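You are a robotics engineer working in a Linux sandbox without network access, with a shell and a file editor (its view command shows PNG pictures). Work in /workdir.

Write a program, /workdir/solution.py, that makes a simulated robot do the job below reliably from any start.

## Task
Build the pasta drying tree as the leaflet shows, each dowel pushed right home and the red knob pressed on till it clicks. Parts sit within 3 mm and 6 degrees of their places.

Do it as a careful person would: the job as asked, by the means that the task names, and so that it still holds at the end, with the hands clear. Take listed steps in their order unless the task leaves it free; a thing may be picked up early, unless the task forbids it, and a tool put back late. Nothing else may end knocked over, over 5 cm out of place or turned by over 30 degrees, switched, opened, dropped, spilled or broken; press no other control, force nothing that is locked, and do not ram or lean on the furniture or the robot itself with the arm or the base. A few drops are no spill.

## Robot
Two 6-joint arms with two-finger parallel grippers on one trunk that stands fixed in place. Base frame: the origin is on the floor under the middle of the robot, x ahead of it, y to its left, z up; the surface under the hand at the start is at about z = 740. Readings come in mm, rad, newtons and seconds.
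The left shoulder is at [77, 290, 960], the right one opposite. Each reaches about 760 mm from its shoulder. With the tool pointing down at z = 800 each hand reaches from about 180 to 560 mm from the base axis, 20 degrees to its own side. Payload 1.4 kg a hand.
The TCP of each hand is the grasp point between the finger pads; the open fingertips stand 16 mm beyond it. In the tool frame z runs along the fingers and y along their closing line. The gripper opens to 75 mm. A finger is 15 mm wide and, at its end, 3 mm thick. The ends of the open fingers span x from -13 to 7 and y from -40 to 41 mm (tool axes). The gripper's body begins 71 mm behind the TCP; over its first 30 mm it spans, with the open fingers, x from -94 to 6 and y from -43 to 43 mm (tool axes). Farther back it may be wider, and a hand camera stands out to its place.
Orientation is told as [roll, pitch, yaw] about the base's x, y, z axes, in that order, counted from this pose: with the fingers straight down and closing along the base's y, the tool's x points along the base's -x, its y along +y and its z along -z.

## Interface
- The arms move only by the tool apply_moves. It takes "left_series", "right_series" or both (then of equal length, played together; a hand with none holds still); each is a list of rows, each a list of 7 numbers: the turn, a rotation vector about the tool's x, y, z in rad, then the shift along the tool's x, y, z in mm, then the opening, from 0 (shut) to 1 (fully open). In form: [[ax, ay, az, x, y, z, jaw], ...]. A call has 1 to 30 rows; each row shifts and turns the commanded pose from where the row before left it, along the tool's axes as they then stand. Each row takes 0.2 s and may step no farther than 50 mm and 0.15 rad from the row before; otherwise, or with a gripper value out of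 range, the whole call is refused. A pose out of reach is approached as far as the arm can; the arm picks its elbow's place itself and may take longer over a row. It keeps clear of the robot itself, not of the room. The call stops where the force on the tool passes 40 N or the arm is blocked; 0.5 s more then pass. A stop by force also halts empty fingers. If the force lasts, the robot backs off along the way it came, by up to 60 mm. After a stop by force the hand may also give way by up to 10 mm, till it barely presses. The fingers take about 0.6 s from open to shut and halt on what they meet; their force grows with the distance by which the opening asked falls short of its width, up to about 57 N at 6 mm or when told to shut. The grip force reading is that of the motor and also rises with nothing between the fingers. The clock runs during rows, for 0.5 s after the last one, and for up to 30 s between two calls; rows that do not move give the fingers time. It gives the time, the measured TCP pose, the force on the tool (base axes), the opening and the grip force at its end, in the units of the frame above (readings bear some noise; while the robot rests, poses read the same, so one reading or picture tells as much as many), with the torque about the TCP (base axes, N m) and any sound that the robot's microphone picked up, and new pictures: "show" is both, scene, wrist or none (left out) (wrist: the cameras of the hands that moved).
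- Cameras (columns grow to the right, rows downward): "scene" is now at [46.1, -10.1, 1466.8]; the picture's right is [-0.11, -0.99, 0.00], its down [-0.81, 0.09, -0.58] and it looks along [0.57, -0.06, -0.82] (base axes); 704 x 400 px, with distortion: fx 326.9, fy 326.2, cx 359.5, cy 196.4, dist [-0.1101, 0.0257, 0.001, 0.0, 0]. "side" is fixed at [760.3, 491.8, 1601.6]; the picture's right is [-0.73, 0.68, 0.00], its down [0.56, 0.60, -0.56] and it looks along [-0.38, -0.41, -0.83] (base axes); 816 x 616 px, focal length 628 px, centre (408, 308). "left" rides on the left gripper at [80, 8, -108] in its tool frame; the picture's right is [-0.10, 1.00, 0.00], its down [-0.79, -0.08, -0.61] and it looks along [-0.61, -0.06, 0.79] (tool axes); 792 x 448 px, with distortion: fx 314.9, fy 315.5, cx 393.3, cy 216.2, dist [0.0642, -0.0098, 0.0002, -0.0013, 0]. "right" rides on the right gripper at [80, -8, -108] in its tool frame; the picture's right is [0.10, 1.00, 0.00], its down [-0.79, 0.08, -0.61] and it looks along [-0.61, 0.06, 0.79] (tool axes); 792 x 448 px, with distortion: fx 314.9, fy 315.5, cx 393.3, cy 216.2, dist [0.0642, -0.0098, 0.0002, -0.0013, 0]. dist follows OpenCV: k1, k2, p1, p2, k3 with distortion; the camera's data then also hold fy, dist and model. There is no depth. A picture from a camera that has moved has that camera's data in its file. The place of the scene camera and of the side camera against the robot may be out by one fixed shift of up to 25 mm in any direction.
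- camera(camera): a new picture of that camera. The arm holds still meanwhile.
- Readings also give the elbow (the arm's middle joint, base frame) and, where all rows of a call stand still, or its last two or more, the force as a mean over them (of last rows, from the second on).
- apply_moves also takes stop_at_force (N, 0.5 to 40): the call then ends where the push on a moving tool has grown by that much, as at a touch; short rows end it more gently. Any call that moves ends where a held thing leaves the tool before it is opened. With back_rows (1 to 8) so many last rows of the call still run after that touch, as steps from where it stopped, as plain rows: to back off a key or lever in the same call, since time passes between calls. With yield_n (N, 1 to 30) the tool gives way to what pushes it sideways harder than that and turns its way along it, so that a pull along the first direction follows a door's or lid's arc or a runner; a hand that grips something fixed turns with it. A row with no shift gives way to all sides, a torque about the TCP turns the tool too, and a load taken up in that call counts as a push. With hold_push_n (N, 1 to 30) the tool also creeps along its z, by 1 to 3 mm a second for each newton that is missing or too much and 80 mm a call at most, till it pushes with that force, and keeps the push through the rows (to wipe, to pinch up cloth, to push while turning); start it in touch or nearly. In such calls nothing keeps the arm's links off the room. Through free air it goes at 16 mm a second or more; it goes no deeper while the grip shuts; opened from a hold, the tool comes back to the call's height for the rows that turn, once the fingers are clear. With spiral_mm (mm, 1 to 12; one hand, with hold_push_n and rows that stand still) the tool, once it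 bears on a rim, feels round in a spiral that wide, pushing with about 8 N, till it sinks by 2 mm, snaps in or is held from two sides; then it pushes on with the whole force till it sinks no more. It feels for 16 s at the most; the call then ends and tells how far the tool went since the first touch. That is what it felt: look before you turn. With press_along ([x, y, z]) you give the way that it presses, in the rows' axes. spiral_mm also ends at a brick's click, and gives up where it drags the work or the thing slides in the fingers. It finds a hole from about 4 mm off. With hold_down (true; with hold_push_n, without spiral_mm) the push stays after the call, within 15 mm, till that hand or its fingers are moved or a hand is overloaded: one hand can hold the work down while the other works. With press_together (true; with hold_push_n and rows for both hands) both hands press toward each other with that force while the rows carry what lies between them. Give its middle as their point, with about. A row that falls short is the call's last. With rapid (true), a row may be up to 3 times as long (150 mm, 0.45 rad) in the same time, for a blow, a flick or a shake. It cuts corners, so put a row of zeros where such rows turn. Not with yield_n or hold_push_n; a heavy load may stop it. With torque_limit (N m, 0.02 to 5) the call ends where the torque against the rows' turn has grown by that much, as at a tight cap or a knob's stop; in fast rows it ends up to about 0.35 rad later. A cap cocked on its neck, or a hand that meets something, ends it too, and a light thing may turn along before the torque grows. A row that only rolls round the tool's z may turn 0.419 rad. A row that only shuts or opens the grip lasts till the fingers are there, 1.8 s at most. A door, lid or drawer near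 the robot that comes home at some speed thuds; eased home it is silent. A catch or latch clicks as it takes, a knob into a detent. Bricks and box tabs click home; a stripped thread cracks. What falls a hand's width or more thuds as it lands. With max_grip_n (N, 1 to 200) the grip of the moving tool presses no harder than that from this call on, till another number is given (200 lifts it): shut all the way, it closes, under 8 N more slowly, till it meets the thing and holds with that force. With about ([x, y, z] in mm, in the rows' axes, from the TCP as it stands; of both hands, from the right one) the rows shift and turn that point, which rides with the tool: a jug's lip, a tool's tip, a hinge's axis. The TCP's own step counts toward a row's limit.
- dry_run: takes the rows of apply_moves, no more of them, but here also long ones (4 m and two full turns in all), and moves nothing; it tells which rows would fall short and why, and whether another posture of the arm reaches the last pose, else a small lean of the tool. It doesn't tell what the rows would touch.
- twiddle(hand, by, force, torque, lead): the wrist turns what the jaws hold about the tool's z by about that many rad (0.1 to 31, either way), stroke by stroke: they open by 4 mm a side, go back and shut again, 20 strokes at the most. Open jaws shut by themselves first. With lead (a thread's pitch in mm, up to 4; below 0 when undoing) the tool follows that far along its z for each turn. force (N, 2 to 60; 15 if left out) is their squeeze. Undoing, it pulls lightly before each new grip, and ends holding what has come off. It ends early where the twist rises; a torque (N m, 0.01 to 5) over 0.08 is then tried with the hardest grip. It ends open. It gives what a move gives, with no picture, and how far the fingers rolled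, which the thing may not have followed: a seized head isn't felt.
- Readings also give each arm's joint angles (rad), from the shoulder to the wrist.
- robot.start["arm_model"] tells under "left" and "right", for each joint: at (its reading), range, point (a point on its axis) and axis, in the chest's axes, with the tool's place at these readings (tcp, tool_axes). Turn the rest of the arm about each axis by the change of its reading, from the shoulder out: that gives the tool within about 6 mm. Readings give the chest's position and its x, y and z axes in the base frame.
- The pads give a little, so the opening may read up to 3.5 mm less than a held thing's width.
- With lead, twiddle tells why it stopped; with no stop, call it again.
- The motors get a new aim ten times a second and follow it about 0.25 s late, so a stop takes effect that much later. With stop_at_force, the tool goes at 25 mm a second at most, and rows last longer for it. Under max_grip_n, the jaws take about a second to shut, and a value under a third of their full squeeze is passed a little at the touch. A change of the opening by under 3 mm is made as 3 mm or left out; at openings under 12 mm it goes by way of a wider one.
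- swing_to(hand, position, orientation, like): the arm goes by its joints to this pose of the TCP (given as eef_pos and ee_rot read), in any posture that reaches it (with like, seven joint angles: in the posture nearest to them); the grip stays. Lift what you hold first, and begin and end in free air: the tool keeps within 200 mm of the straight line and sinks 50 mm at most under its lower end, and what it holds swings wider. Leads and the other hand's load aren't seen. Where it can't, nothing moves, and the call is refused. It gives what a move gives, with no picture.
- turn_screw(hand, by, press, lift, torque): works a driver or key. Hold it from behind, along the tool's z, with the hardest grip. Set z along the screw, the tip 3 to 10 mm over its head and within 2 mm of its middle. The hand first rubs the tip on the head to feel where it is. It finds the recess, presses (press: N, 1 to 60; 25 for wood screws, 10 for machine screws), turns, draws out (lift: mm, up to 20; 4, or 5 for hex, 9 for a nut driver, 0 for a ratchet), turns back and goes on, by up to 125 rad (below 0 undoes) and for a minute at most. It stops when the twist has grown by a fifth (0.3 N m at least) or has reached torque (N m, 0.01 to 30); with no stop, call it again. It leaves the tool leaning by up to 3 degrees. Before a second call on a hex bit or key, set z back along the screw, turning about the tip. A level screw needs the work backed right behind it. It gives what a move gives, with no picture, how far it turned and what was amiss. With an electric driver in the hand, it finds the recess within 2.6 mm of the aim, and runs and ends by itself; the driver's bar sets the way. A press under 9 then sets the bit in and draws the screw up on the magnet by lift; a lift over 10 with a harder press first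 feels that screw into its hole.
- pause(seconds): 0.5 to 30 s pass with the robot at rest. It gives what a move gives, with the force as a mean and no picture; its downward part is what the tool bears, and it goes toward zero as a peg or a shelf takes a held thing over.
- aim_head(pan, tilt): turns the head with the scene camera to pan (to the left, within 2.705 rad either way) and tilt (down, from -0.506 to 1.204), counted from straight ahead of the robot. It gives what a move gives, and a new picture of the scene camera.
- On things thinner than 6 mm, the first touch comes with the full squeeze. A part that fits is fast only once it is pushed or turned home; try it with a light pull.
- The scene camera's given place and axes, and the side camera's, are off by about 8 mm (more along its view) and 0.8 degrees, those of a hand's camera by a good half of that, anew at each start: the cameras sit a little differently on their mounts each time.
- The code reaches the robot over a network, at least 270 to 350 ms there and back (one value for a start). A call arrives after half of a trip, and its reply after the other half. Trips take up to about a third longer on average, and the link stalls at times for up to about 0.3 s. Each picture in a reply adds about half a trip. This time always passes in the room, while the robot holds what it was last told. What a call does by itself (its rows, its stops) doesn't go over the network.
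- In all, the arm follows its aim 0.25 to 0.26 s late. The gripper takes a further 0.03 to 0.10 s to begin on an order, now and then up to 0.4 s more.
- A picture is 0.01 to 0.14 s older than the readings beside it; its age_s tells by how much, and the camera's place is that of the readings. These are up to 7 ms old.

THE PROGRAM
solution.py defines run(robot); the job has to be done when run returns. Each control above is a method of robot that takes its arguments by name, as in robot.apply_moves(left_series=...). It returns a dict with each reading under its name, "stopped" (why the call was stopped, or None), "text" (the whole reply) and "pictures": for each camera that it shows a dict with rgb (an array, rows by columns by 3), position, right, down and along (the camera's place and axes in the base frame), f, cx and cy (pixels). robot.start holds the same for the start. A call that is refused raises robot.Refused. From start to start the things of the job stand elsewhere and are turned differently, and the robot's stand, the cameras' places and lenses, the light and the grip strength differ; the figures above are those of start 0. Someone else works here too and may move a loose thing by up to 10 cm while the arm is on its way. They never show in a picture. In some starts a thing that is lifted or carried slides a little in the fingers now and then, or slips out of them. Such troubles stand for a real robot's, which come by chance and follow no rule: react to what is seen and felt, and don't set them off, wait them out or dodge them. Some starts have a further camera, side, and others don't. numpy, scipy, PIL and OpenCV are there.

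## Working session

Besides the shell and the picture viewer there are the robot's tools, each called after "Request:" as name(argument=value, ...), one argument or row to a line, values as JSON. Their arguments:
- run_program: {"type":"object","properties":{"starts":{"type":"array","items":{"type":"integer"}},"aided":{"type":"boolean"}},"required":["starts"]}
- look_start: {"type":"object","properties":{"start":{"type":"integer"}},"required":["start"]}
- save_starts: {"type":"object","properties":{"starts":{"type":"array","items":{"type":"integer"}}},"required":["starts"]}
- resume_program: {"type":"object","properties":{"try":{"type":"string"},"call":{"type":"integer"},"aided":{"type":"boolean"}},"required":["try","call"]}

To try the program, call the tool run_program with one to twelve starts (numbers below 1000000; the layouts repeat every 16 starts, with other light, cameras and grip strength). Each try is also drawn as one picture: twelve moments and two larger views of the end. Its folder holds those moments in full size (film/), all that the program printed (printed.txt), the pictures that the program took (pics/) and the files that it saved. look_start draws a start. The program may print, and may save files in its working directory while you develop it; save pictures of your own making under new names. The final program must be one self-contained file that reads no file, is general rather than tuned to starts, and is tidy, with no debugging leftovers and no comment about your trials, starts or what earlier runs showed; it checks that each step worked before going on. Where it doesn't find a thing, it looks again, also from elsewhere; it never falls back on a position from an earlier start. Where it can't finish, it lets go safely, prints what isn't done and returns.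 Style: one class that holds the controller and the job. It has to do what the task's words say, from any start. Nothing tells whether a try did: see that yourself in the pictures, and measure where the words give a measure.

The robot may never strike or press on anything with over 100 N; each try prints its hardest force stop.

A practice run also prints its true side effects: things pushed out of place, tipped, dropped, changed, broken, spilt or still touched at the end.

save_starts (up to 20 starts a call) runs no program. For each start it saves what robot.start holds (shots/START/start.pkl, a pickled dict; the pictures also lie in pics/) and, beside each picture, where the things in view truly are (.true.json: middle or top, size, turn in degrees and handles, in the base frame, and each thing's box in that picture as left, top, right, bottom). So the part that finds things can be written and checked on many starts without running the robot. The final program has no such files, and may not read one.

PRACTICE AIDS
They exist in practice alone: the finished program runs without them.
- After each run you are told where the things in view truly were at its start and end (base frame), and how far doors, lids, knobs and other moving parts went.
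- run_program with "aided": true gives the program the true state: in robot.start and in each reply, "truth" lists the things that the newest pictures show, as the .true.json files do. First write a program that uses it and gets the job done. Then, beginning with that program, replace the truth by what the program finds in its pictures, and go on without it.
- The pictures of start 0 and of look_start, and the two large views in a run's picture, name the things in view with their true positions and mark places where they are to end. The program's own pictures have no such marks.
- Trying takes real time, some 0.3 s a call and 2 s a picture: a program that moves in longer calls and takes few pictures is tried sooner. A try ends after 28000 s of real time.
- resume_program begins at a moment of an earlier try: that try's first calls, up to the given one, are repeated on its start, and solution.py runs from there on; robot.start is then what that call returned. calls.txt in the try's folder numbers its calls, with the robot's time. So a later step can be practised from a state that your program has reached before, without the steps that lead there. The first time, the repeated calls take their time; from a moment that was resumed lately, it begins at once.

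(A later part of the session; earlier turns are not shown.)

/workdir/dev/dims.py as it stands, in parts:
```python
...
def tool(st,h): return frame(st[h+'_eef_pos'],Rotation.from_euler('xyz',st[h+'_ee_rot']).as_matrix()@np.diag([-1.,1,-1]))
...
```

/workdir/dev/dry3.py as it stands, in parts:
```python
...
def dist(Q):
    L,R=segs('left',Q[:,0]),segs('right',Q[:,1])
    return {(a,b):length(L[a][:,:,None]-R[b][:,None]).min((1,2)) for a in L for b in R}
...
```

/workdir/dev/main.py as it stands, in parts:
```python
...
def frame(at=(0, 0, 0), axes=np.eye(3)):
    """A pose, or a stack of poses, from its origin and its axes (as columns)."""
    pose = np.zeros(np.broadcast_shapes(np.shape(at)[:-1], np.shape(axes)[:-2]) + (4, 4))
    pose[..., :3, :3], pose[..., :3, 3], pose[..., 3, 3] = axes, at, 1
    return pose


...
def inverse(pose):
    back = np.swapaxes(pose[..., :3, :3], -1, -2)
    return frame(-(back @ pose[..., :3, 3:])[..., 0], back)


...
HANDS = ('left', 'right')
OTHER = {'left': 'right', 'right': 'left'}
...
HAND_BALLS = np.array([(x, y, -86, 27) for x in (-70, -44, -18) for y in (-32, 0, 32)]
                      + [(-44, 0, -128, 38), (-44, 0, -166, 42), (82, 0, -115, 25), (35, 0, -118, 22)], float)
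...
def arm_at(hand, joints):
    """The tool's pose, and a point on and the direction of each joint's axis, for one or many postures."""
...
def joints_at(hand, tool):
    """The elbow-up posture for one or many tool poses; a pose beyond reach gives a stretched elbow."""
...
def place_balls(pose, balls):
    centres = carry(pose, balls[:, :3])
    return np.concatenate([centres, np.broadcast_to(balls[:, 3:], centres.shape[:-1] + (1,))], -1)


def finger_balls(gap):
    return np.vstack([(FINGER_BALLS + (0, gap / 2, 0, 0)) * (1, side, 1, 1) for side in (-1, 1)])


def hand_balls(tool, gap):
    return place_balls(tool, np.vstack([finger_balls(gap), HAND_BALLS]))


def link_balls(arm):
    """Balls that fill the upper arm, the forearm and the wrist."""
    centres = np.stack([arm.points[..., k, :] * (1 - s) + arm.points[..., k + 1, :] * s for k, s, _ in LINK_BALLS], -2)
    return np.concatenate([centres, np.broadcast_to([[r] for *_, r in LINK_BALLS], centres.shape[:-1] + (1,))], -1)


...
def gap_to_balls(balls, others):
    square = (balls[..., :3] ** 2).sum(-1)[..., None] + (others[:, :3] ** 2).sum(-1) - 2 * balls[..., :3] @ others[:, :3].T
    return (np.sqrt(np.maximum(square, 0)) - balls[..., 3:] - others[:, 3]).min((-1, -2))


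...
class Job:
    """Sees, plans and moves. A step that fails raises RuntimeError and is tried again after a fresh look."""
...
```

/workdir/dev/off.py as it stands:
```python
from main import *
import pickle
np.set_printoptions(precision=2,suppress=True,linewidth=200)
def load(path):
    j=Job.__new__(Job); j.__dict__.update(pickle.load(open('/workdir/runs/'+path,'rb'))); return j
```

```bash
cd /workdir/dev; cat >> dry3.py <<'E'
print('---- deep overlaps said to be free')
for d in D:
    m=[int(x) for x in re.findall(r'row (\d+): ',d['text'])]
    k=min(m)-2 if m else 21
    if k<1: continue
    Q=np.stack([d['Q']['left'],d['Q']['right']],1)
    d['d']=dist(Q); d['k']=k
    G=np.array([gap_to_balls(hand_balls(arm_at('left',q[0]).tool,8),hand_balls(arm_at('right',q[1]).tool,38)) for q in Q]); d['G']=G
for d in sorted([d for d in D if 'G' in d],key=lambda d:d['G'][:d['k']].min())[:12]:
    print([int(v) for v in d['par']],d['k'],d['G'][::2].round(),d['text'][:40])
print('---- hits')
for d in sorted([d for d in D if 'G' in d and d['k']<21 and 'meet' in d['text']],key=lambda d:-d['G'][d['k']])[:14]:
    print([int(v) for v in d['par']],d['k'],d['G'][::2].round(),d['text'][:40])
E
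sed -i '/^for d in D\[:40:3\]/d' dry3.py; python3 dry3.py | sed -n '/----/,$p'
```

```text
---- deep overlaps said to be free
[7, 75, -90, 36, -32, 175, 20, -30] 21 [ 52.  28.   6. -16. -31. -47. -54. -47. -51. -52. -55.] every row is in reach
[3, 105, 0, 44, 0, 115, 20, 0] 21 [ 27.   1. -23. -38. -41. -39. -41. -48. -46. -53. -38.] every row is in reach
[0, 95, 0, 36, 15, 135, 50, 15] 21 [ 91.  70.  41.  10. -13. -21. -25. -33. -39. -51. -45.] every row is in reach
[0, 105, 0, 36, 15, 175, 30, 15] 21 [ 91.  68.  46.  24.  -4. -17. -28. -40. -44. -48. -45.] every row is in reach
[0, 85, 0, 44, -15, 135, 40, -15] 21 [ 87.  68.  41.  11. -10. -20. -22. -35. -44. -46. -49.] every row is in reach
[3, 95, 0, 60, 15, 115, 20, -15] 21 [ 54.  36.   9. -13. -20. -28. -36. -48. -47. -40. -38.] every row is in reach
[3, 95, 0, 60, 0, 135, 20, -15] 21 [ 78.  57.  33.  -0. -18. -23. -30. -32. -39. -40. -44.] every row is in reach
[0, 105, -90, 60, 32, 115, 30, -30] 7 [  4. -23. -47. -41. -55. -49. -52. -57. -49. -45. -39.] left hand would fall short: row 9 (row 9
[7, 95, -90, 68, 32, 115, 30, -30] 6 [  2. -23. -47. -37. -45. -44. -50. -47. -56. -55. -62.] left hand would fall short: row 10, 11 (
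[7, 105, -90, 52, 32, 135, 50, -15] 21 [ 62.  40.  11. -15. -25. -36. -43. -39. -42. -46. -37.] every row is in reach
[0, 95, -45, 44, -15, 175, 20, -15] 13 [ 61.  38.  16.  -4. -22. -39. -45. -47. -42. -48. -63.] left hand would fall short: row 15 (row 
[3, 95, 0, 52, 15, 115, 50, 0] 21 [ 87.  56.  27.   1. -12. -20. -28. -25. -34. -42. -45.] every row is in reach
---- hits
[0, 85, -90, 60, 32, 175, 50, 15] 17 [109.  85.  48.  14.  -4. -17. -17.  -6.  12.  32.  48.] left hand would fall short: row 19, 20, 
[7, 105, -90, 52, -32, 115, 30, -15] 3 [ 11.  -5. -33. -30. -44. -33. -25. -16. -10.   1.  12.] left hand would fall short: row 5, 6, 7 
[0, 105, -90, 52, -32, 115, 30, -15] 3 [ 11.  -6. -36. -33. -39. -30. -19.  -6.  -3.  12.  24.] left hand would fall short: row 5, 6 (ro
[0, 75, -90, 60, 32, 115, 50, 0] 9 [ 45.  22. -12. -24. -25. -32. -31. -12.   3.  18.  35.] left hand would fall short: row 11, 12 (
[3, 95, -90, 36, -32, 115, 40, 15] 5 [ 31.   8. -13. -28. -45. -37. -43. -41. -38. -17.  -2.] left hand would fall short: row 7, 8, 9,
[7, 105, -90, 36, -32, 175, 40, -30] 9 [ 89.  62.  35.   9. -16. -25. -31. -34. -39. -48. -45.] left hand would fall short: row 11, 12, 
[0, 95, -90, 52, -32, 135, 40, -15] 7 [ 48.  25.   1. -17. -30. -39. -37. -44. -38. -33. -28.] left hand would fall short: row 9, 10, 1
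[0, 75, -90, 44, 32, 135, 50, -15] 9 [ 62.  35.   3. -21. -27. -33. -32. -33. -11.  17.  41.] left hand would fall short: row 11, 12 (
[7, 95, -90, 36, -32, 175, 20, 0] 7 [ 47.  22.  -1. -20. -32. -38. -40. -42. -35. -25. -17.] left hand would fall short: row 9, 10, 1
[7, 95, -90, 36, -32, 175, 20, 0] 7 [ 47.  22.  -1. -20. -32. -38. -40. -42. -35. -25. -17.] left hand would fall short: row 9, 10, 1
[0, 105, -90, 44, -32, 135, 30, 0] 5 [ 30.  10. -14. -35. -37. -41. -33. -18.  -6.   6.  14.] left hand would fall short: row 7, 8, 9 
[0, 95, -90, 44, 32, 115, 50, 0] 9 [ 43.  19. -11. -23. -34. -33. -38. -46. -29. -17.   1.] left hand would fall short: row 11, 12 (
[0, 95, -90, 44, -32, 135, 40, 0] 8 [ 49.  25.   2. -17. -27. -47. -38. -40. -40. -34. -20.] left hand would fall short: row 10, 11, 
[7, 75, 0, 36, 15, 135, 40, -30] 15 [ 71.  51.  29.  -3. -14. -24. -30. -31. -24. -20. -19.] left hand would fall short: row 18, 19 (
```

```bash
cd /workdir/runs; ls 024_start7 026_start1 025_start1 | head -60; cat 026_start1/notes.txt | cut -c1-330; tail -12 025_start1/notes.txt | cut -c1-300
```

```text
024_start7:
calls.txt
dry.pkl
film
film.png
pics
printed.txt
solution.py

025_start1:
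calls.txt
film
film.png
fit_0004_left1.jpg
fit_0004_left2.jpg
fit_0004_left3.jpg
fit_0008_right1.jpg
fit_0008_right2.jpg
fit_0008_right3.jpg
fit_0010_scene1.jpg
fit_0010_scene10.jpg
fit_0010_scene11.jpg
fit_0010_scene12.jpg
fit_0010_scene13.jpg
fit_0010_scene2.jpg
fit_0010_scene3.jpg
fit_0010_scene4.jpg
fit_0010_scene5.jpg
fit_0010_scene6.jpg
fit_0010_scene7.jpg
fit_0010_scene8.jpg
fit_0010_scene9.jpg
fit_0012_left1.jpg
fit_0014_left1.jpg
fit_0016_left1.jpg
fit_0023_left1.jpg
fit_0025_left1.jpg
fit_0033_left1.jpg
fit_0033_left2.jpg
fit_0037_right1.jpg
fit_0039_right1.jpg
fit_0039_right2.jpg
fit_0041_right1.jpg
fit_0048_right1.jpg
fit_0054_left1.jpg
fit_0054_right1.jpg
fit_0057_left1.jpg
fit_0057_right1.jpg
fit_0060_left1.jpg
fit_0060_right1.jpg
fit_0063_left1.jpg
fit_0063_right1.jpg
fit_0066_left1.jpg
fit_0066_right1.jpg
fit_0069_left1.jpg
fit_0069_right1.jpg
fit_0072_left1.jpg
fit_0072_right1.jpg
fit_0075_left1.jpg
fit_0075_right1.jpg
a 3.3 None []
    left [ 1.  4. -5. -3. -4. -1.] [  1.   1.  -5. -42.  -3.  -2.] [398. 150. 980.] [400. 150. 980.]
    right [-3.  2. -4. -5.  3. -6.] [  0.  -6. -11. -54.   2.  -1.] [ 397. -149.  980.] [ 400. -150.  980.]
b 6.8 None []
    left [  1.  -9.  10. -15.  -6.   6.] [-1. -2.  3. 23.  0. -2.] [499. 198. 998.] [ 500.  200. 1000.]
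    right [-6.  0. -2. 11. -4. -9.] [ 0.  2.  4.  9. -1. -5.] [ 302. -198.  999.] [ 300. -200. 1000.]
c 10.3 None []
    left [-5.  7. -2.  3.  6. -1.] [  0.  -3.  -4. -12.   2.   2.] [401. 152. 982.] [400. 150. 980.]
    right [ 3.  1. -1. -4.  9.  4.] [ -1.   2.  -2. -27.   3.  -4.] [ 399. -150.  980.] [ 400. -150.  980.]
guard 12.5 stopped in row 7 (left hand): the arm was blocked (arm near the other arm); the commanded pose is now the measured one ['left hand out of reach, approached as far as the arm can: row 7 (row 7: the arm would meet the other arm; short by 7.0 mm and 0.0 rad)', 'right hand out of reach, approached as far as the arm can: r
    left [-182.  236. -354.  154.  -46. -175.] [  6.  -2.   2.  28. -21.   6.] [411.  88. 984.] [400.   0. 980.]
    right [ 181.  236. -351.  146.   48.  182.] [-1.  1.  3. 16.  6. -5.] [410. -88. 985.] [400.  -0. 980.]
back 16.1 None ['stops so far: 1']
    left [  9. -12.   3.  24. -20.  10.] [-4.  0.  5. 30. 17. -2.] [403. 141. 977.] [400. 150. 980.]
    right [ -6.  -5.  -0.  15.  -1. -11.] [-3. -2.  3. 27. 14. -4.] [ 402. -146.  979.] [ 400. -150.  980.]
low 19.6 None ['stops so far: 1']
    left [  8. -12.   2.  24. -20.  10.] [ 1.  5.  7. 30. -4.  0.] [403. 141. 977.] [400. 150. 980.]
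    right [ -8.  -4.  20.  -3.  -3. -13.] [ -5.  -1.  -3. -23.  17.  -4.] [ 483. -115.  864.] [ 480. -120.  860.]
low 23.1 None ['stops so far: 1']
    left [  8. -12.   2.  24. -20.  10.] [-0.  1.  1.  5.  2. -1.] [403. 141. 977.] [400. 150. 980.]
    right [ -1. -15.  24.   0.  12.  -4.] [-3. -0.  3. 22. 13. -7.] [404. -74. 790.] [400. -80. 790.]
table 26.6 None ['stops so far: 1']
    left [  8. -11.   2.  24. -20.  10.] [-2.  0.  4. 29.  8.  2.] [403. 141. 977.] [400. 150. 980.]
    right [ -6.  47.  45. -69.   9.  -9.] [  -1.   50.    4. -125.    2.   16.] [408. -70. 756.] [400. -80. 730.]
stop 30.1 stopped in row 14 (right hand): the force on the tool passed its limit at 41 N (the readings are from after the stop); the commanded pose is now the measured one ['stops so far: 2, the hardest at 41 N', 'stopped in row 14 (right hand): the force on the tool passed its limit at 41 N (the readings are from after the stop
    left [ 34.  76.  25. -78. -11.  34.] [-3.  3.  2.  6. 12.  3.] [436. 137. 934.] [450. 150. 900.]
    right [  -3.  239.   68. -339.   24.   12.] [-1.  2.  2.  5.  3. -3.] [402. -73. 759.] [400. -80. 660.]
up 33.6 None ['stops so far: 2, the hardest at 41 N']
    left [-6.  1. -4. 13. -1. -3.] [-1.  3.  2. -2.  1. -3.] [403. 151. 980.] [400. 150. 980.]
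    right [  -2.   40. -100.   92.   -3.  -16.] [  1.  -5.  -6. -17.  -3.  -0.] [ 398. -150.  968.] [ 400. -150.  980.]
    self.mount(name, JOINS[name], costs)
    ~~~~~~~~~~^^^^^^^^^^^^^^^^^^^^^^^^^^
  File "solution.py", line 1458, in mount
    self.let_go(hand)
    ~~~~~~~~~~~^^^^^^
  File "solution.py", line 1277, in let_go
    self.slide(hand, self.pose(f'{hand} hand') @ shift(z=-STAND_OFF), 20)
    ~~~~~~~~~~^^^^^^^^^^^^^^^^^^^^^^^^^^^^^^^^^^^^^^^^^^^^^^^^^^^^^^^^^^^
  File "solution.py", line 1052, in slide
    raise RuntimeError(f'the {hand} arm does not reach')
RuntimeError: the right arm does not reach
```

```bash
cd /workdir/runs; cat 024_start7/calls.txt | head -8 | cut -c1-300; f=$(ls 024_start7/*.py 2>/dev/null | head -1); [ -n "$f" ] && tail -45 $f; cat ../dev/pair.py | head -40
```

```text
1 0.2 s dry_run
2 0.7 s dry_run
3 1.1 s dry_run
4 1.5 s dry_run
5 1.9 s dry_run
6 2.3 s dry_run
7 2.6 s dry_run
8 3.1 s dry_run

    def true(s, name, base='foot'):
        T = {TRUE.get(t['name']): t for t in s.robot.truth or []}
        if name in T and base in T:
            return f"{np.array(T[name]['centre']) - T[base]['centre']} z{T[name]['foot_top_z']} yaw{T[name]['yaw'] - T[base]['yaw']} tilt{T[name]['tilt']}"

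    def errors(s):
        out = []
        for t in s.robot.truth or []:
            name = TRUE.get(t['name'])
            if name in s.things():
                P = s.pose(name); c = carry(P, np.array([0, 0, t['size'][2] / 2]))
                out.append(f"{name} {c - t['centre']} {wrapped(np.degrees(heading(P[:3, 0])) - t['yaw'], 360 if name == 'drilled' else 180):.1f} tilt{t['tilt']}")
        s.note('errors', ' | '.join(out))


KEEP = False
def bearing(hand,q,point,force):
    arm=arm_at(hand,q); return np.einsum('...ij,j->...i',np.cross(arm.axes,point-arm.points),force)/JOINT_STIFFNESS
def tree(W,A,hole): return shift(*W,865)@spin(Z,A*DEGREE-heading(MOUTHS[hole][:3,2]))
def holder(W,A,hole,yaw,pitch,dz):
    return shift(*W,865+MOUTHS[hole][2,3]+dz)@hand_down(pitch*DEGREE,(A+yaw)*DEGREE)@shift(z=-5)
def pusher(W,A,hole,place,pitch,sp):
    return tree(W,A,hole)@DOWEL_SEATS[hole]@spin(Z,sp*DEGREE)@inverse(LAID)@shift(z=2)@shift(x=place)@hand_down(pitch*DEGREE,np.pi)@shift(z=-5)
def run(robot):
    j = Job(robot); out = []
    W = (410, -30); rng = np.random.default_rng(0)
    for n in range(150):
        hole = int(rng.choice([0, 3, 7])); A = rng.choice([75, 85, 95, 105]); yaw = rng.choice([-90, -45, 0]); pitch = rng.choice([36, 44, 52, 60, 68]); dz = rng.choice([-32, 32]) if yaw == -90 else rng.choice([-15, 0, 15])
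        place = rng.choice([115, 135, 175]); pp = rng.choice([20, 30, 40, 50]); sp = rng.choice([-30, -15, 0, 15])
        P = tree(W, A, hole) @ DOWEL_SEATS[hole]
        q = {'right': joints_at('right', holder(W, A, hole, yaw, pitch, dz)), 'left': joints_at('left', pusher(W, A, hole, place, pp, sp))}
        if min(map(leeway, q.values())) < 0.05: continue
        rows, Q = {}, {}
        for h, sign in (('left', -1), ('right', 1)):
            Q[h] = q[h] + np.outer(np.arange(0, 41, 2), bearing(h, q[h], P[:3, 3], sign * P[:3, 2]))
            tools = arm_at(h, np.vstack([j.aim[h], q[h] + (-0.25 * sign, 0, 0, 0, 0, 0), Q[h]])).tool
            rows[h + '_series'] = [[*s[3:], *s[:3], 0.1 if h == 'left' else 0.5] for s in (twist_of(t).tolist() for t in inverse(tools[:-1]) @ tools[1:])]
        try:
            text = robot.dry_run(**rows)['text']
        except Exception as e:
            text = 'EXC ' + str(e)
        out.append(dict(par=(hole, A, yaw, pitch, dz, place, pp, sp), Q=Q, text=text))
    pickle.dump(out, open('dry.pkl', 'wb'))
    print(out[0]['text'][:700])
from off import *
def bearing(hand,q,point,force):
    arm=arm_at(hand,q); return np.einsum('...ij,j->...i',np.cross(arm.axes,point-arm.points),force)/JOINT_STIFFNESS
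def body(hand,q,gap):
    arm=arm_at(hand,q); return np.concatenate([place_balls(arm.tool,np.vstack([finger_balls(gap),HAND_BALLS])),link_balls(arm)],-2)
def tree(W,A,hole): return shift(*W,865)@spin(Z,A*DEGREE-heading(MOUTHS[hole][:3,2]))
def holder(W,A,hole,yaw,pitch,dz):
    return shift(*W,865+MOUTHS[hole][2,3]+dz)@hand_down(pitch*DEGREE,(A+yaw)*DEGREE)@shift(z=-5)
def pusher(W,A,hole,place,pitch,sp):
    return tree(W,A,hole)@DOWEL_SEATS[hole]@spin(Z,sp*DEGREE)@inverse(LAID)@shift(z=2)@shift(x=place)@hand_down(pitch*DEGREE,np.pi)@shift(z=-5)
if __name__=='__main__':
  W=(410,-40)
  for hole in (0,7):
    for A in (75,90,105,120):
        print('hole',hole,'A',A)
        P=tree(W,A,hole)@DOWEL_SEATS[hole]; F=25*P[:3,2]
        for yaw,pitch,dz in ((-90,44,-32),(-90,60,-32),(-45,44,0),(-45,60,0),(-45,75,0),(0,44,0),(0,60,0),(0,70,0)):
            q=joints_at('right',holder(W,A,hole,yaw,pitch,dz)); d=bearing('right',q,P[:3,3],F)
            mv=arm_at('right',q+d).tool[:3,3]-arm_at('right',q).tool[:3,3]
            print('  hold',yaw,pitch,'lee %.2f %.2f'%(leeway(q),leeway(q+d)),q[3:],d,mv.round(),'ang %.2f'%length(twist_of(inverse(arm_at('right',q).tool)@arm_at('right',q+d).tool)[3:]))
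        for place,pitch,sp in ((135,30,0),(135,45,0),(135,60,0),(135,45,25),(135,45,-25)):
            q=joints_at('left',pusher(W,A,hole,place,pitch,sp)); d=bearing('left',q,P[:3,3],-F)
            mv=arm_at('left',q+d).tool[:3,3]-arm_at('left',q).tool[:3,3]
            print('  push',pitch,sp,'lee %.2f %.2f'%(leeway(q),leeway(q+d)),q[3:],d,mv.round(),'ang %.2f'%length(twist_of(inverse(arm_at('left',q).tool)@arm_at('left',q+d).tool)[3:]))
```

```bash
cd /workdir/dev; cat > dry4.py <<'E'
from off import *
import re
D=pickle.load(open('/workdir/runs/024_start7/dry.pkl','rb'))
st=pickle.load(open('/workdir/shots/7/start.pkl','rb')); j=Job(Box(start=st))
def B(h,q,gap):
    a=arm_at(h,q); return np.concatenate([hand_balls(a.tool,gap),link_balls(a)],-2)
for h in HANDS:
    res=[]
    for d in D:
        line=[l for l in d['text'].split('\n') if l.startswith(h)]
        m=[int(x) for l in line for x in re.findall(r'row (\d+): the arm would meet',l)]
        if line and not m: continue
        k=min(m)-2 if m else 21
        G=gap_to_balls(B(h,d['Q'][h],8 if h=='left' else 38),B(OTHER[h],j.joints[OTHER[h]],75))
        res.append((k,G))
    print(h,'hits',np.percentile([G[k] for k,G in res if 0<k<21],[0,10,50,90,100]).round(),'free',np.percentile([G[:k].min() for k,G in res if k>0],[0,10,50,90,100]).round())
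E
python3 dry4.py; grep -n "TEXT" ../runs/025_start1/notes.txt | cut -c1-500; grep -n "" ../runs/025_start1/notes.txt | sed -n '38,75p' | cut -c1-150
```

```text
left hits [-38. -26.  12.  44.  56.] free [-63. -33.  -5.  40.  63.]
right hits [  8.  55.  92. 144. 165.] free [-12.  38.  92. 141. 172.]
77:[107 168s] TEXT ['right hand out of reach, approached as far as the arm can: row 2 (row 2: the arm would meet the other arm; short by 3.0 mm and 0.0 rad)']
86:[113 174s] TEXT ['right hand out of reach, approached as far as the arm can: row 1 (row 1: the arm would meet the other arm; short by 4.0 mm and 0.0 rad)']
91:[116 177s] TEXT ['right hand out of reach, approached as far as the arm can: row 1 (row 1: the arm would meet the other arm; short by 3.0 mm and 0.0 rad)']
96:[119 179s] TEXT ['right hand out of reach, approached as far as the arm can: row 2 (row 2: the arm would meet the other arm; short by 3.0 mm and 0.0 rad)']
101:[122 182s] TEXT ['right hand out of reach, approached as far as the arm can: row 3 (row 3: the arm would meet the other arm; short by 3.0 mm and 0.0 rad)']
106:[125 185s] TEXT ['right hand out of reach, approached as far as the arm can: row 1 (row 1: the arm would meet the other arm; short by 4.0 mm and 0.0 rad)']
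111:[128 188s] TEXT ['right hand out of reach, approached as far as the arm can: row 1 (row 1: the arm would meet the other arm; short by 3.0 mm and 0.0 rad)']
116:[131 191s] TEXT ['right hand out of reach, approached as far as the arm can: row 2 (row 2: the arm would meet the other arm; short by 3.0 mm and 0.0 rad)']
121:[134 194s] TEXT ['right hand out of reach, approached as far as the arm can: row 2 (row 2: the arm would meet the other arm; short by 3.0 mm and 0.0 rad)']
130:[140 200s] TEXT ['right hand out of reach, approached as far as the arm can: row 2 (row 2: the arm would meet the other arm; short by 3.0 mm and 0.0 rad)']
135:[143 202s] TEXT ['right hand out of reach, approached as far as the arm can: row 1 (row 1: the arm would meet the other arm; short by 6.0 mm and 0.0 rad)']
141:[147 210s] TEXT ['heard: thud']
38:[54 102s] miss cross [ 3.1  1.  53.7] [-0.6 -1.   0.1]
39:[57 106s] see lr cross=69 drilled=60 foot=93 knob=92 plain=68 
40:[57 106s] miss cross [ 1.3 -1.5 -4.9] [-0.4 -0.5  0.2]
41:[60 110s] see lr cross=72 drilled=60 foot=42 knob=87 plain=70 
42:[60 110s] miss cross [ 0.3 -1.3 -4.9] [-0.5 -0.3 -0.1]
43:[63 113s] see lr cross=88 drilled=59 foot=95 knob=81 plain=69 
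44:[63 113s] miss cross [ 0.  -0.8  0. ] [-0.3 -0.4 -0.1]
45:[66 117s] see lr cross=79 drilled=58 foot=94 knob=72 plain=72 
46:[66 117s] miss cross [ 0.6 -0.5 -1.8] [-0.2 -0.3 -0. ]
47:[69 121s] see lr cross=83 drilled=60 foot=93 knob=92 plain=69 
48:[69 121s] miss cross [ 0.8 -0.1 -2.6] [-0.2 -0.2 -0.1]
49:[72 124s] see lr cross=84 drilled=60 foot=95 knob=79 plain=66 
50:[72 124s] miss cross [ 0.1 -1.4 -0. ] [-0.2 -0.   0. ]
51:[75 128s] see lr cross=90 drilled=59 foot=95 knob=92 plain=69 
52:[75 128s] miss cross [-0.2 -0.9 -0.3] [-0.1  0.1  0. ]
53:[78 131s] see lr cross=82 drilled=58 foot=85 knob=93 plain=69 
54:[78 131s] miss cross [ 0.3 -1.  39.3] [0.1 0.2 0.1]
55:[78 131s] true [-1.  1. 26.] z[779.0, 810.0] yaw0.0 tilt0
56:[82 137s] see lr cross=84 drilled=57 foot=94 knob=90 plain=67 
57:[82 137s] miss cross [ 1.7 -1.9 -1.6] [ 0.  -0.1  0.1]
58:[85 140s] see lr cross=88 drilled=60 foot=94 knob=91 plain=66 
59:[85 140s] miss cross [ 0.1 -1.4  0.4] [-0.2 -0.  -0.1]
60:[88 144s] see lr cross=88 drilled=60 foot=93 knob=89 plain=65 
61:[88 144s] miss cross [ 0.3 -1.   0.9] [ 0.2  0.2 -0.1]
62:[91 148s] see lr cross=87 drilled=59 foot=91 knob=92 plain=69 
63:[91 148s] miss cross [ 0.5  1.  -0.4] [ 0.1  0.  -0.1]
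64:[94 151s] see lr cross=88 drilled=60 foot=94 knob=89 plain=62 
65:[94 151s] miss cross [-0.3 -1.3  1.4] [-0.1  0.3 -0. ]
66:[97 155s] see lr cross=90 drilled=58 foot=95 knob=88 plain=65 
67:[97 155s] miss cross [-0.8 -0.9  1.2] [-0.2  0.2  0.1]
68:[100 159s] see lr cross=81 drilled=59 foot=94 knob=88 plain=69 
69:[100 159s] miss cross [-0.4 -0.1  0.6] [ 0.1  0.  -0.1]
70:[103 162s] see lr cross=79 drilled=60 foot=91 knob=78 plain=64 
71:[103 162s] miss cross [-0.6  0.2 37.1] [ 0.1  0.1 -0.1]
72:[103 162s] true [ 0.  0. 24.] z[776.0, 808.0] yaw-1.0 tilt0
73:[104 165s] lean right 0 felt -2 err 0.01
74:[106 165s] see lr cross=89 drilled=60 foot=91 knob=66 plain=66 
75:[106 165s] miss cross [-0.6  0.1 31.3] [ 0.2  0.1 -0.1]
```

```bash
cd /workdir/dev; ls ../runs/025_start1/pics | tail -22 | tr '\n' ' '; cat > dry5.py <<'E'
from off import *
import json,glob
j=load('025_start1/'+sorted(glob.glob('/workdir/runs/025_start1/state_*'))[-1].split('/')[-1])
fs=sorted(glob.glob('/workdir/runs/025_start1/pics/*.json'))
q={}
for f in fs:
    h='left' if 'left' in f else 'right' if 'right' in f else None
    if not h: continue
    d=json.load(open(f)); T=frame(d['position'],Rotation.from_matrix(np.c_[d['right'],d['down'],d['along']]).as_matrix())@inverse(j.bracket[h]); q[h]=joints_at(h,T)
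    if len(q)==2 and h=='right':
        A={h:arm_at(h,q[h]) for h in HANDS}
        P={h:[place_balls(A[h].tool,finger_balls(75 if h=='left' else 49)),place_balls(A[h].tool,HAND_BALLS[:-2]),place_balls(A[h].tool,HAND_BALLS[-2:]),link_balls(A[h])] for h in HANDS}
        G=np.array([[gap_to_balls(a,b) for b in P['right']] for a in P['left']])
        last=(f[-18:],G.round(),A)
        if G.min()<70: print(f[-18:],G.min().round(),np.unravel_index(G.argmin(),G.shape),A['right'].tool[:3,3].round())
print(last[1])
E
python3 dry5.py | tail -22
```

```text
155_right.json 155_right.png 157_left.json 157_left.png 158_right.json 158_right.png 160_left.json 160_left.png 161_right.json 161_right.png 163_left.json 163_left.png 164_right.json 164_right.png 167_left.json 167_left.png 168_right.json 168_right.png 170_left.json 170_left.png 171_right.json 171_right.png ics/115_right.json 28.0 (np.int64(1), np.int64(3)) [402.  -8. 810.]
ics/118_right.json 29.0 (np.int64(1), np.int64(3)) [402.  -9. 810.]
ics/122_right.json 29.0 (np.int64(1), np.int64(3)) [402.  -9. 809.]
ics/125_right.json 27.0 (np.int64(1), np.int64(3)) [402. -10. 801.]
ics/128_right.json 26.0 (np.int64(1), np.int64(3)) [402.  -9. 795.]
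ics/132_right.json 26.0 (np.int64(1), np.int64(3)) [402.  -9. 795.]
ics/135_right.json 26.0 (np.int64(1), np.int64(3)) [402.  -9. 795.]
ics/138_right.json 26.0 (np.int64(1), np.int64(3)) [402.  -9. 794.]
ics/142_right.json 26.0 (np.int64(1), np.int64(3)) [402.  -9. 794.]
ics/145_right.json 26.0 (np.int64(1), np.int64(3)) [402.  -9. 794.]
ics/148_right.json 26.0 (np.int64(1), np.int64(3)) [402.  -9. 794.]
ics/151_right.json 26.0 (np.int64(1), np.int64(3)) [402.  -9. 794.]
ics/155_right.json 26.0 (np.int64(1), np.int64(3)) [402.  -9. 794.]
ics/158_right.json 26.0 (np.int64(1), np.int64(3)) [402.  -9. 794.]
ics/161_right.json 26.0 (np.int64(1), np.int64(3)) [402.  -9. 794.]
ics/164_right.json 26.0 (np.int64(1), np.int64(3)) [402.  -9. 794.]
ics/168_right.json 26.0 (np.int64(1), np.int64(3)) [402.  -9. 794.]
ics/171_right.json 26.0 (np.int64(1), np.int64(3)) [402.  -9. 794.]
[[102.  71. 135.  62.]
 [175.  90. 161.  26.]
 [225. 181. 240. 141.]
 [309. 219. 294. 125.]]
```

```bash
cd /workdir/dev; cat > dry6.py <<'E'
from off import *
import re,collections
D=pickle.load(open('/workdir/runs/024_start7/dry.pkl','rb'))
print(collections.Counter(d['text'][:22] for d in D))
def parts(h,q,gap):
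    a=arm_at(h,q); return [place_balls(a.tool,finger_balls(gap)),place_balls(a.tool,HAND_BALLS[:9]),place_balls(a.tool,HAND_BALLS[9:11]),place_balls(a.tool,HAND_BALLS[-2:]),link_balls(a)]
free=[];hit=[]
for d in D:
    if d['text'].startswith('EXC'): continue
    rows=[int(x) for x in re.findall(r'row (\d+): ',d['text'])]
    m=[int(x) for x in re.findall(r'row (\d+): the arm would meet',d['text'])]
    k=min(rows)-2 if rows else 21
    L,R=parts('left',d['Q']['left'],8),parts('right',d['Q']['right'],38)
    g=np.array([[[gap_to_balls(a[i],b[i]) for b in R] for a in L] for i in range(21)])
    if k>0: free.append(g[:k].min(0))
    if m and min(m)-2==k and k>0: hit.append((g[k],d))
free=np.array(free); print('fingers, body, neck, camera, links'); print(free.min(0).round()); print(np.percentile(free,10,axis=0).round())
H=np.array([h[0] for h in hit]); print(np.median(H,0).round()); print(H.max(0).round())
for g,d in hit[:60:4]: print([int(v) for v in d['par']], g[1:3,1:3].min().round(), g[0].round(), g[:,0].round(), g[3].round(), re.findall(r'(\w+) hand would fall short: row ([\d, ]+)',d['text']))
E
python3 dry6.py
```

```text
Counter({'left hand would fall s': 75, 'every row is in reach': 46, 'right hand would fall ': 6})
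fingers, body, neck, camera, links
[[-29. -39. -48. -29. -37.]
 [-41. -51. -54. -27. -60.]
 [-39. -36. -55.  -4. -47.]
 [-33. -39. -24.  12.  34.]
 [-37. -16.  -3.  35.  32.]]
[[-26. -34. -14.   9.  55.]
 [-36. -44. -15.  18.  49.]
 [-17. -15.  23.  58.  79.]
 [ -7.  33.  76.  78. 148.]
 [ 34.  31.  65. 114. 115.]]
[[-14. -21.  16.  42. 111.]
 [-24. -30.   1.  50.  78.]
 [  4.   3.  39.  89. 117.]
 [ 27.  61. 100. 125. 188.]
 [ 93.  68.  99. 163. 141.]]
[[ 67.  69. 109. 133. 178.]
 [ 37.  37.  79. 109. 166.]
 [ 74.  82. 123. 143. 213.]
 [105. 133. 180. 176. 260.]
 [176. 152. 184. 243. 214.]]
[7, 95, -45, 44, -15, 115, 20, -30] -40.0 [-20. -33.  -4.  33.  97.] [-20. -21.  16.  33. 117.] [ 33.  36.  81. 130. 164.] [('left', '9, 10, 11 '), ('right', '10, 11 ')]
[7, 75, -45, 60, 15, 135, 30, -15] -43.0 [ 19.  -1.  34.  10. 109.] [ 19. -26. -40.  33.  10.] [ 33.  67. 113.  94. 204.] [('left', '18, 19 '), ('right', '18 ')]
[3, 85, 0, 36, 15, 115, 40, 0] -34.0 [-21.  -2.  35.  39. 132.] [-21. -31.  -3.  28.  82.] [ 28.  85. 117. 139. 211.] [('left', '12, 13 '), ('right', '11, 12 ')]
[7, 95, -90, 36, -32, 175, 20, 0] -26.0 [-23. -24.  17.  68. 114.] [-23.  15.  45.  72. 144.] [ 72.  64. 104. 147. 182.] [('left', '9, 10, 11 '), ('right', '10, 11 ')]
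[0, 75, 0, 44, 15, 135, 50, 0] -1.0 [  1.  24.  63.  32. 146.] [  1. -31. -29.  49.  28.] [ 49. 113. 151. 123. 240.] [('left', '16, 17, 18 '), ('right', '17, 18 ')]
[3, 105, 0, 36, -15, 175, 30, -30] -8.0 [  1. -30. -23.  31.  42.] [  1.  14.  57.  29. 151.] [ 29.  38.  75. 132. 135.] [('left', '16, 17, 18 '), ('right', '17, 18 ')]
[3, 95, 0, 60, 15, 175, 20, -30] -10.0 [-21. -35. -14.  19.  45.] [-21. -20.  24.  -2. 118.] [ -2.  44.  79. 103. 142.] [('left', '20, 21, 22 '), ('right', '21, 22 ')]
[0, 105, 0, 60, 15, 135, 20, -30] -20.0 [ -2. -34. -35.  34.  17.] [ -2.  -3.  37.  -3. 122.] [ -3.  33.  66. 104. 114.] [('left', '16, 17 '), ('right', '16, 17, 22 ')]
[7, 105, 0, 44, 0, 175, 40, -30] 3.0 [-21. -27.  -8.  43.  58.] [-21.   1.  42.   9. 134.] [  9.  50.  84. 108. 147.] [('left', '20, 21, 22 '), ('right', '21, 22 ')]
[3, 105, -45, 52, 0, 115, 20, 0] -36.0 [-21. -20.  13.  62. 111.] [-21.  -2.  38.  52. 120.] [ 52.  59.  96. 148. 184.] [('left', '10, 11, 12 '), ('right', '11, 12 ')]
[0, 95, -90, 44, 32, 115, 50, 0] -27.0 [-25.   8.  47.  56. 147.] [-25. -23. -27.  10.  40.] [ 10.  88. 126. 125. 229.] [('left', '11, 12 '), ('right', '11 ')]
[7, 95, -90, 36, 32, 115, 20, 0] -42.0 [-11.  15.  59.  69. 160.] [-11. -35.   3.  76.  97.] [ 76.  74. 112. 137. 194.] [('left', '4, 5 '), ('right', '4 ')]
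[3, 105, 0, 36, 15, 135, 30, -15] -37.0 [-13. -40. -11.  18.  76.] [-13. -16.  21.  23. 118.] [ 23.  47.  81. 124. 156.] [('left', '13 '), ('right', '12, 13 ')]
[7, 75, -45, 68, 15, 115, 20, -30] -30.0 [-22.   9.  47.  46. 145.] [-22. -31. -19.  23.  75.] [ 23.  87. 124. 138. 227.] [('left', '10, 11, 12 '), ('right', '11, 12 ')]
[0, 95, -90, 68, 32, 135, 50, -15] -17.0 [-26.  10.  49.  58. 146.] [-26. -29. -24.  24.  52.] [ 24.  97. 135. 126. 235.] [('left', '14, 15 '), ('right', '13, 14 ')]
```

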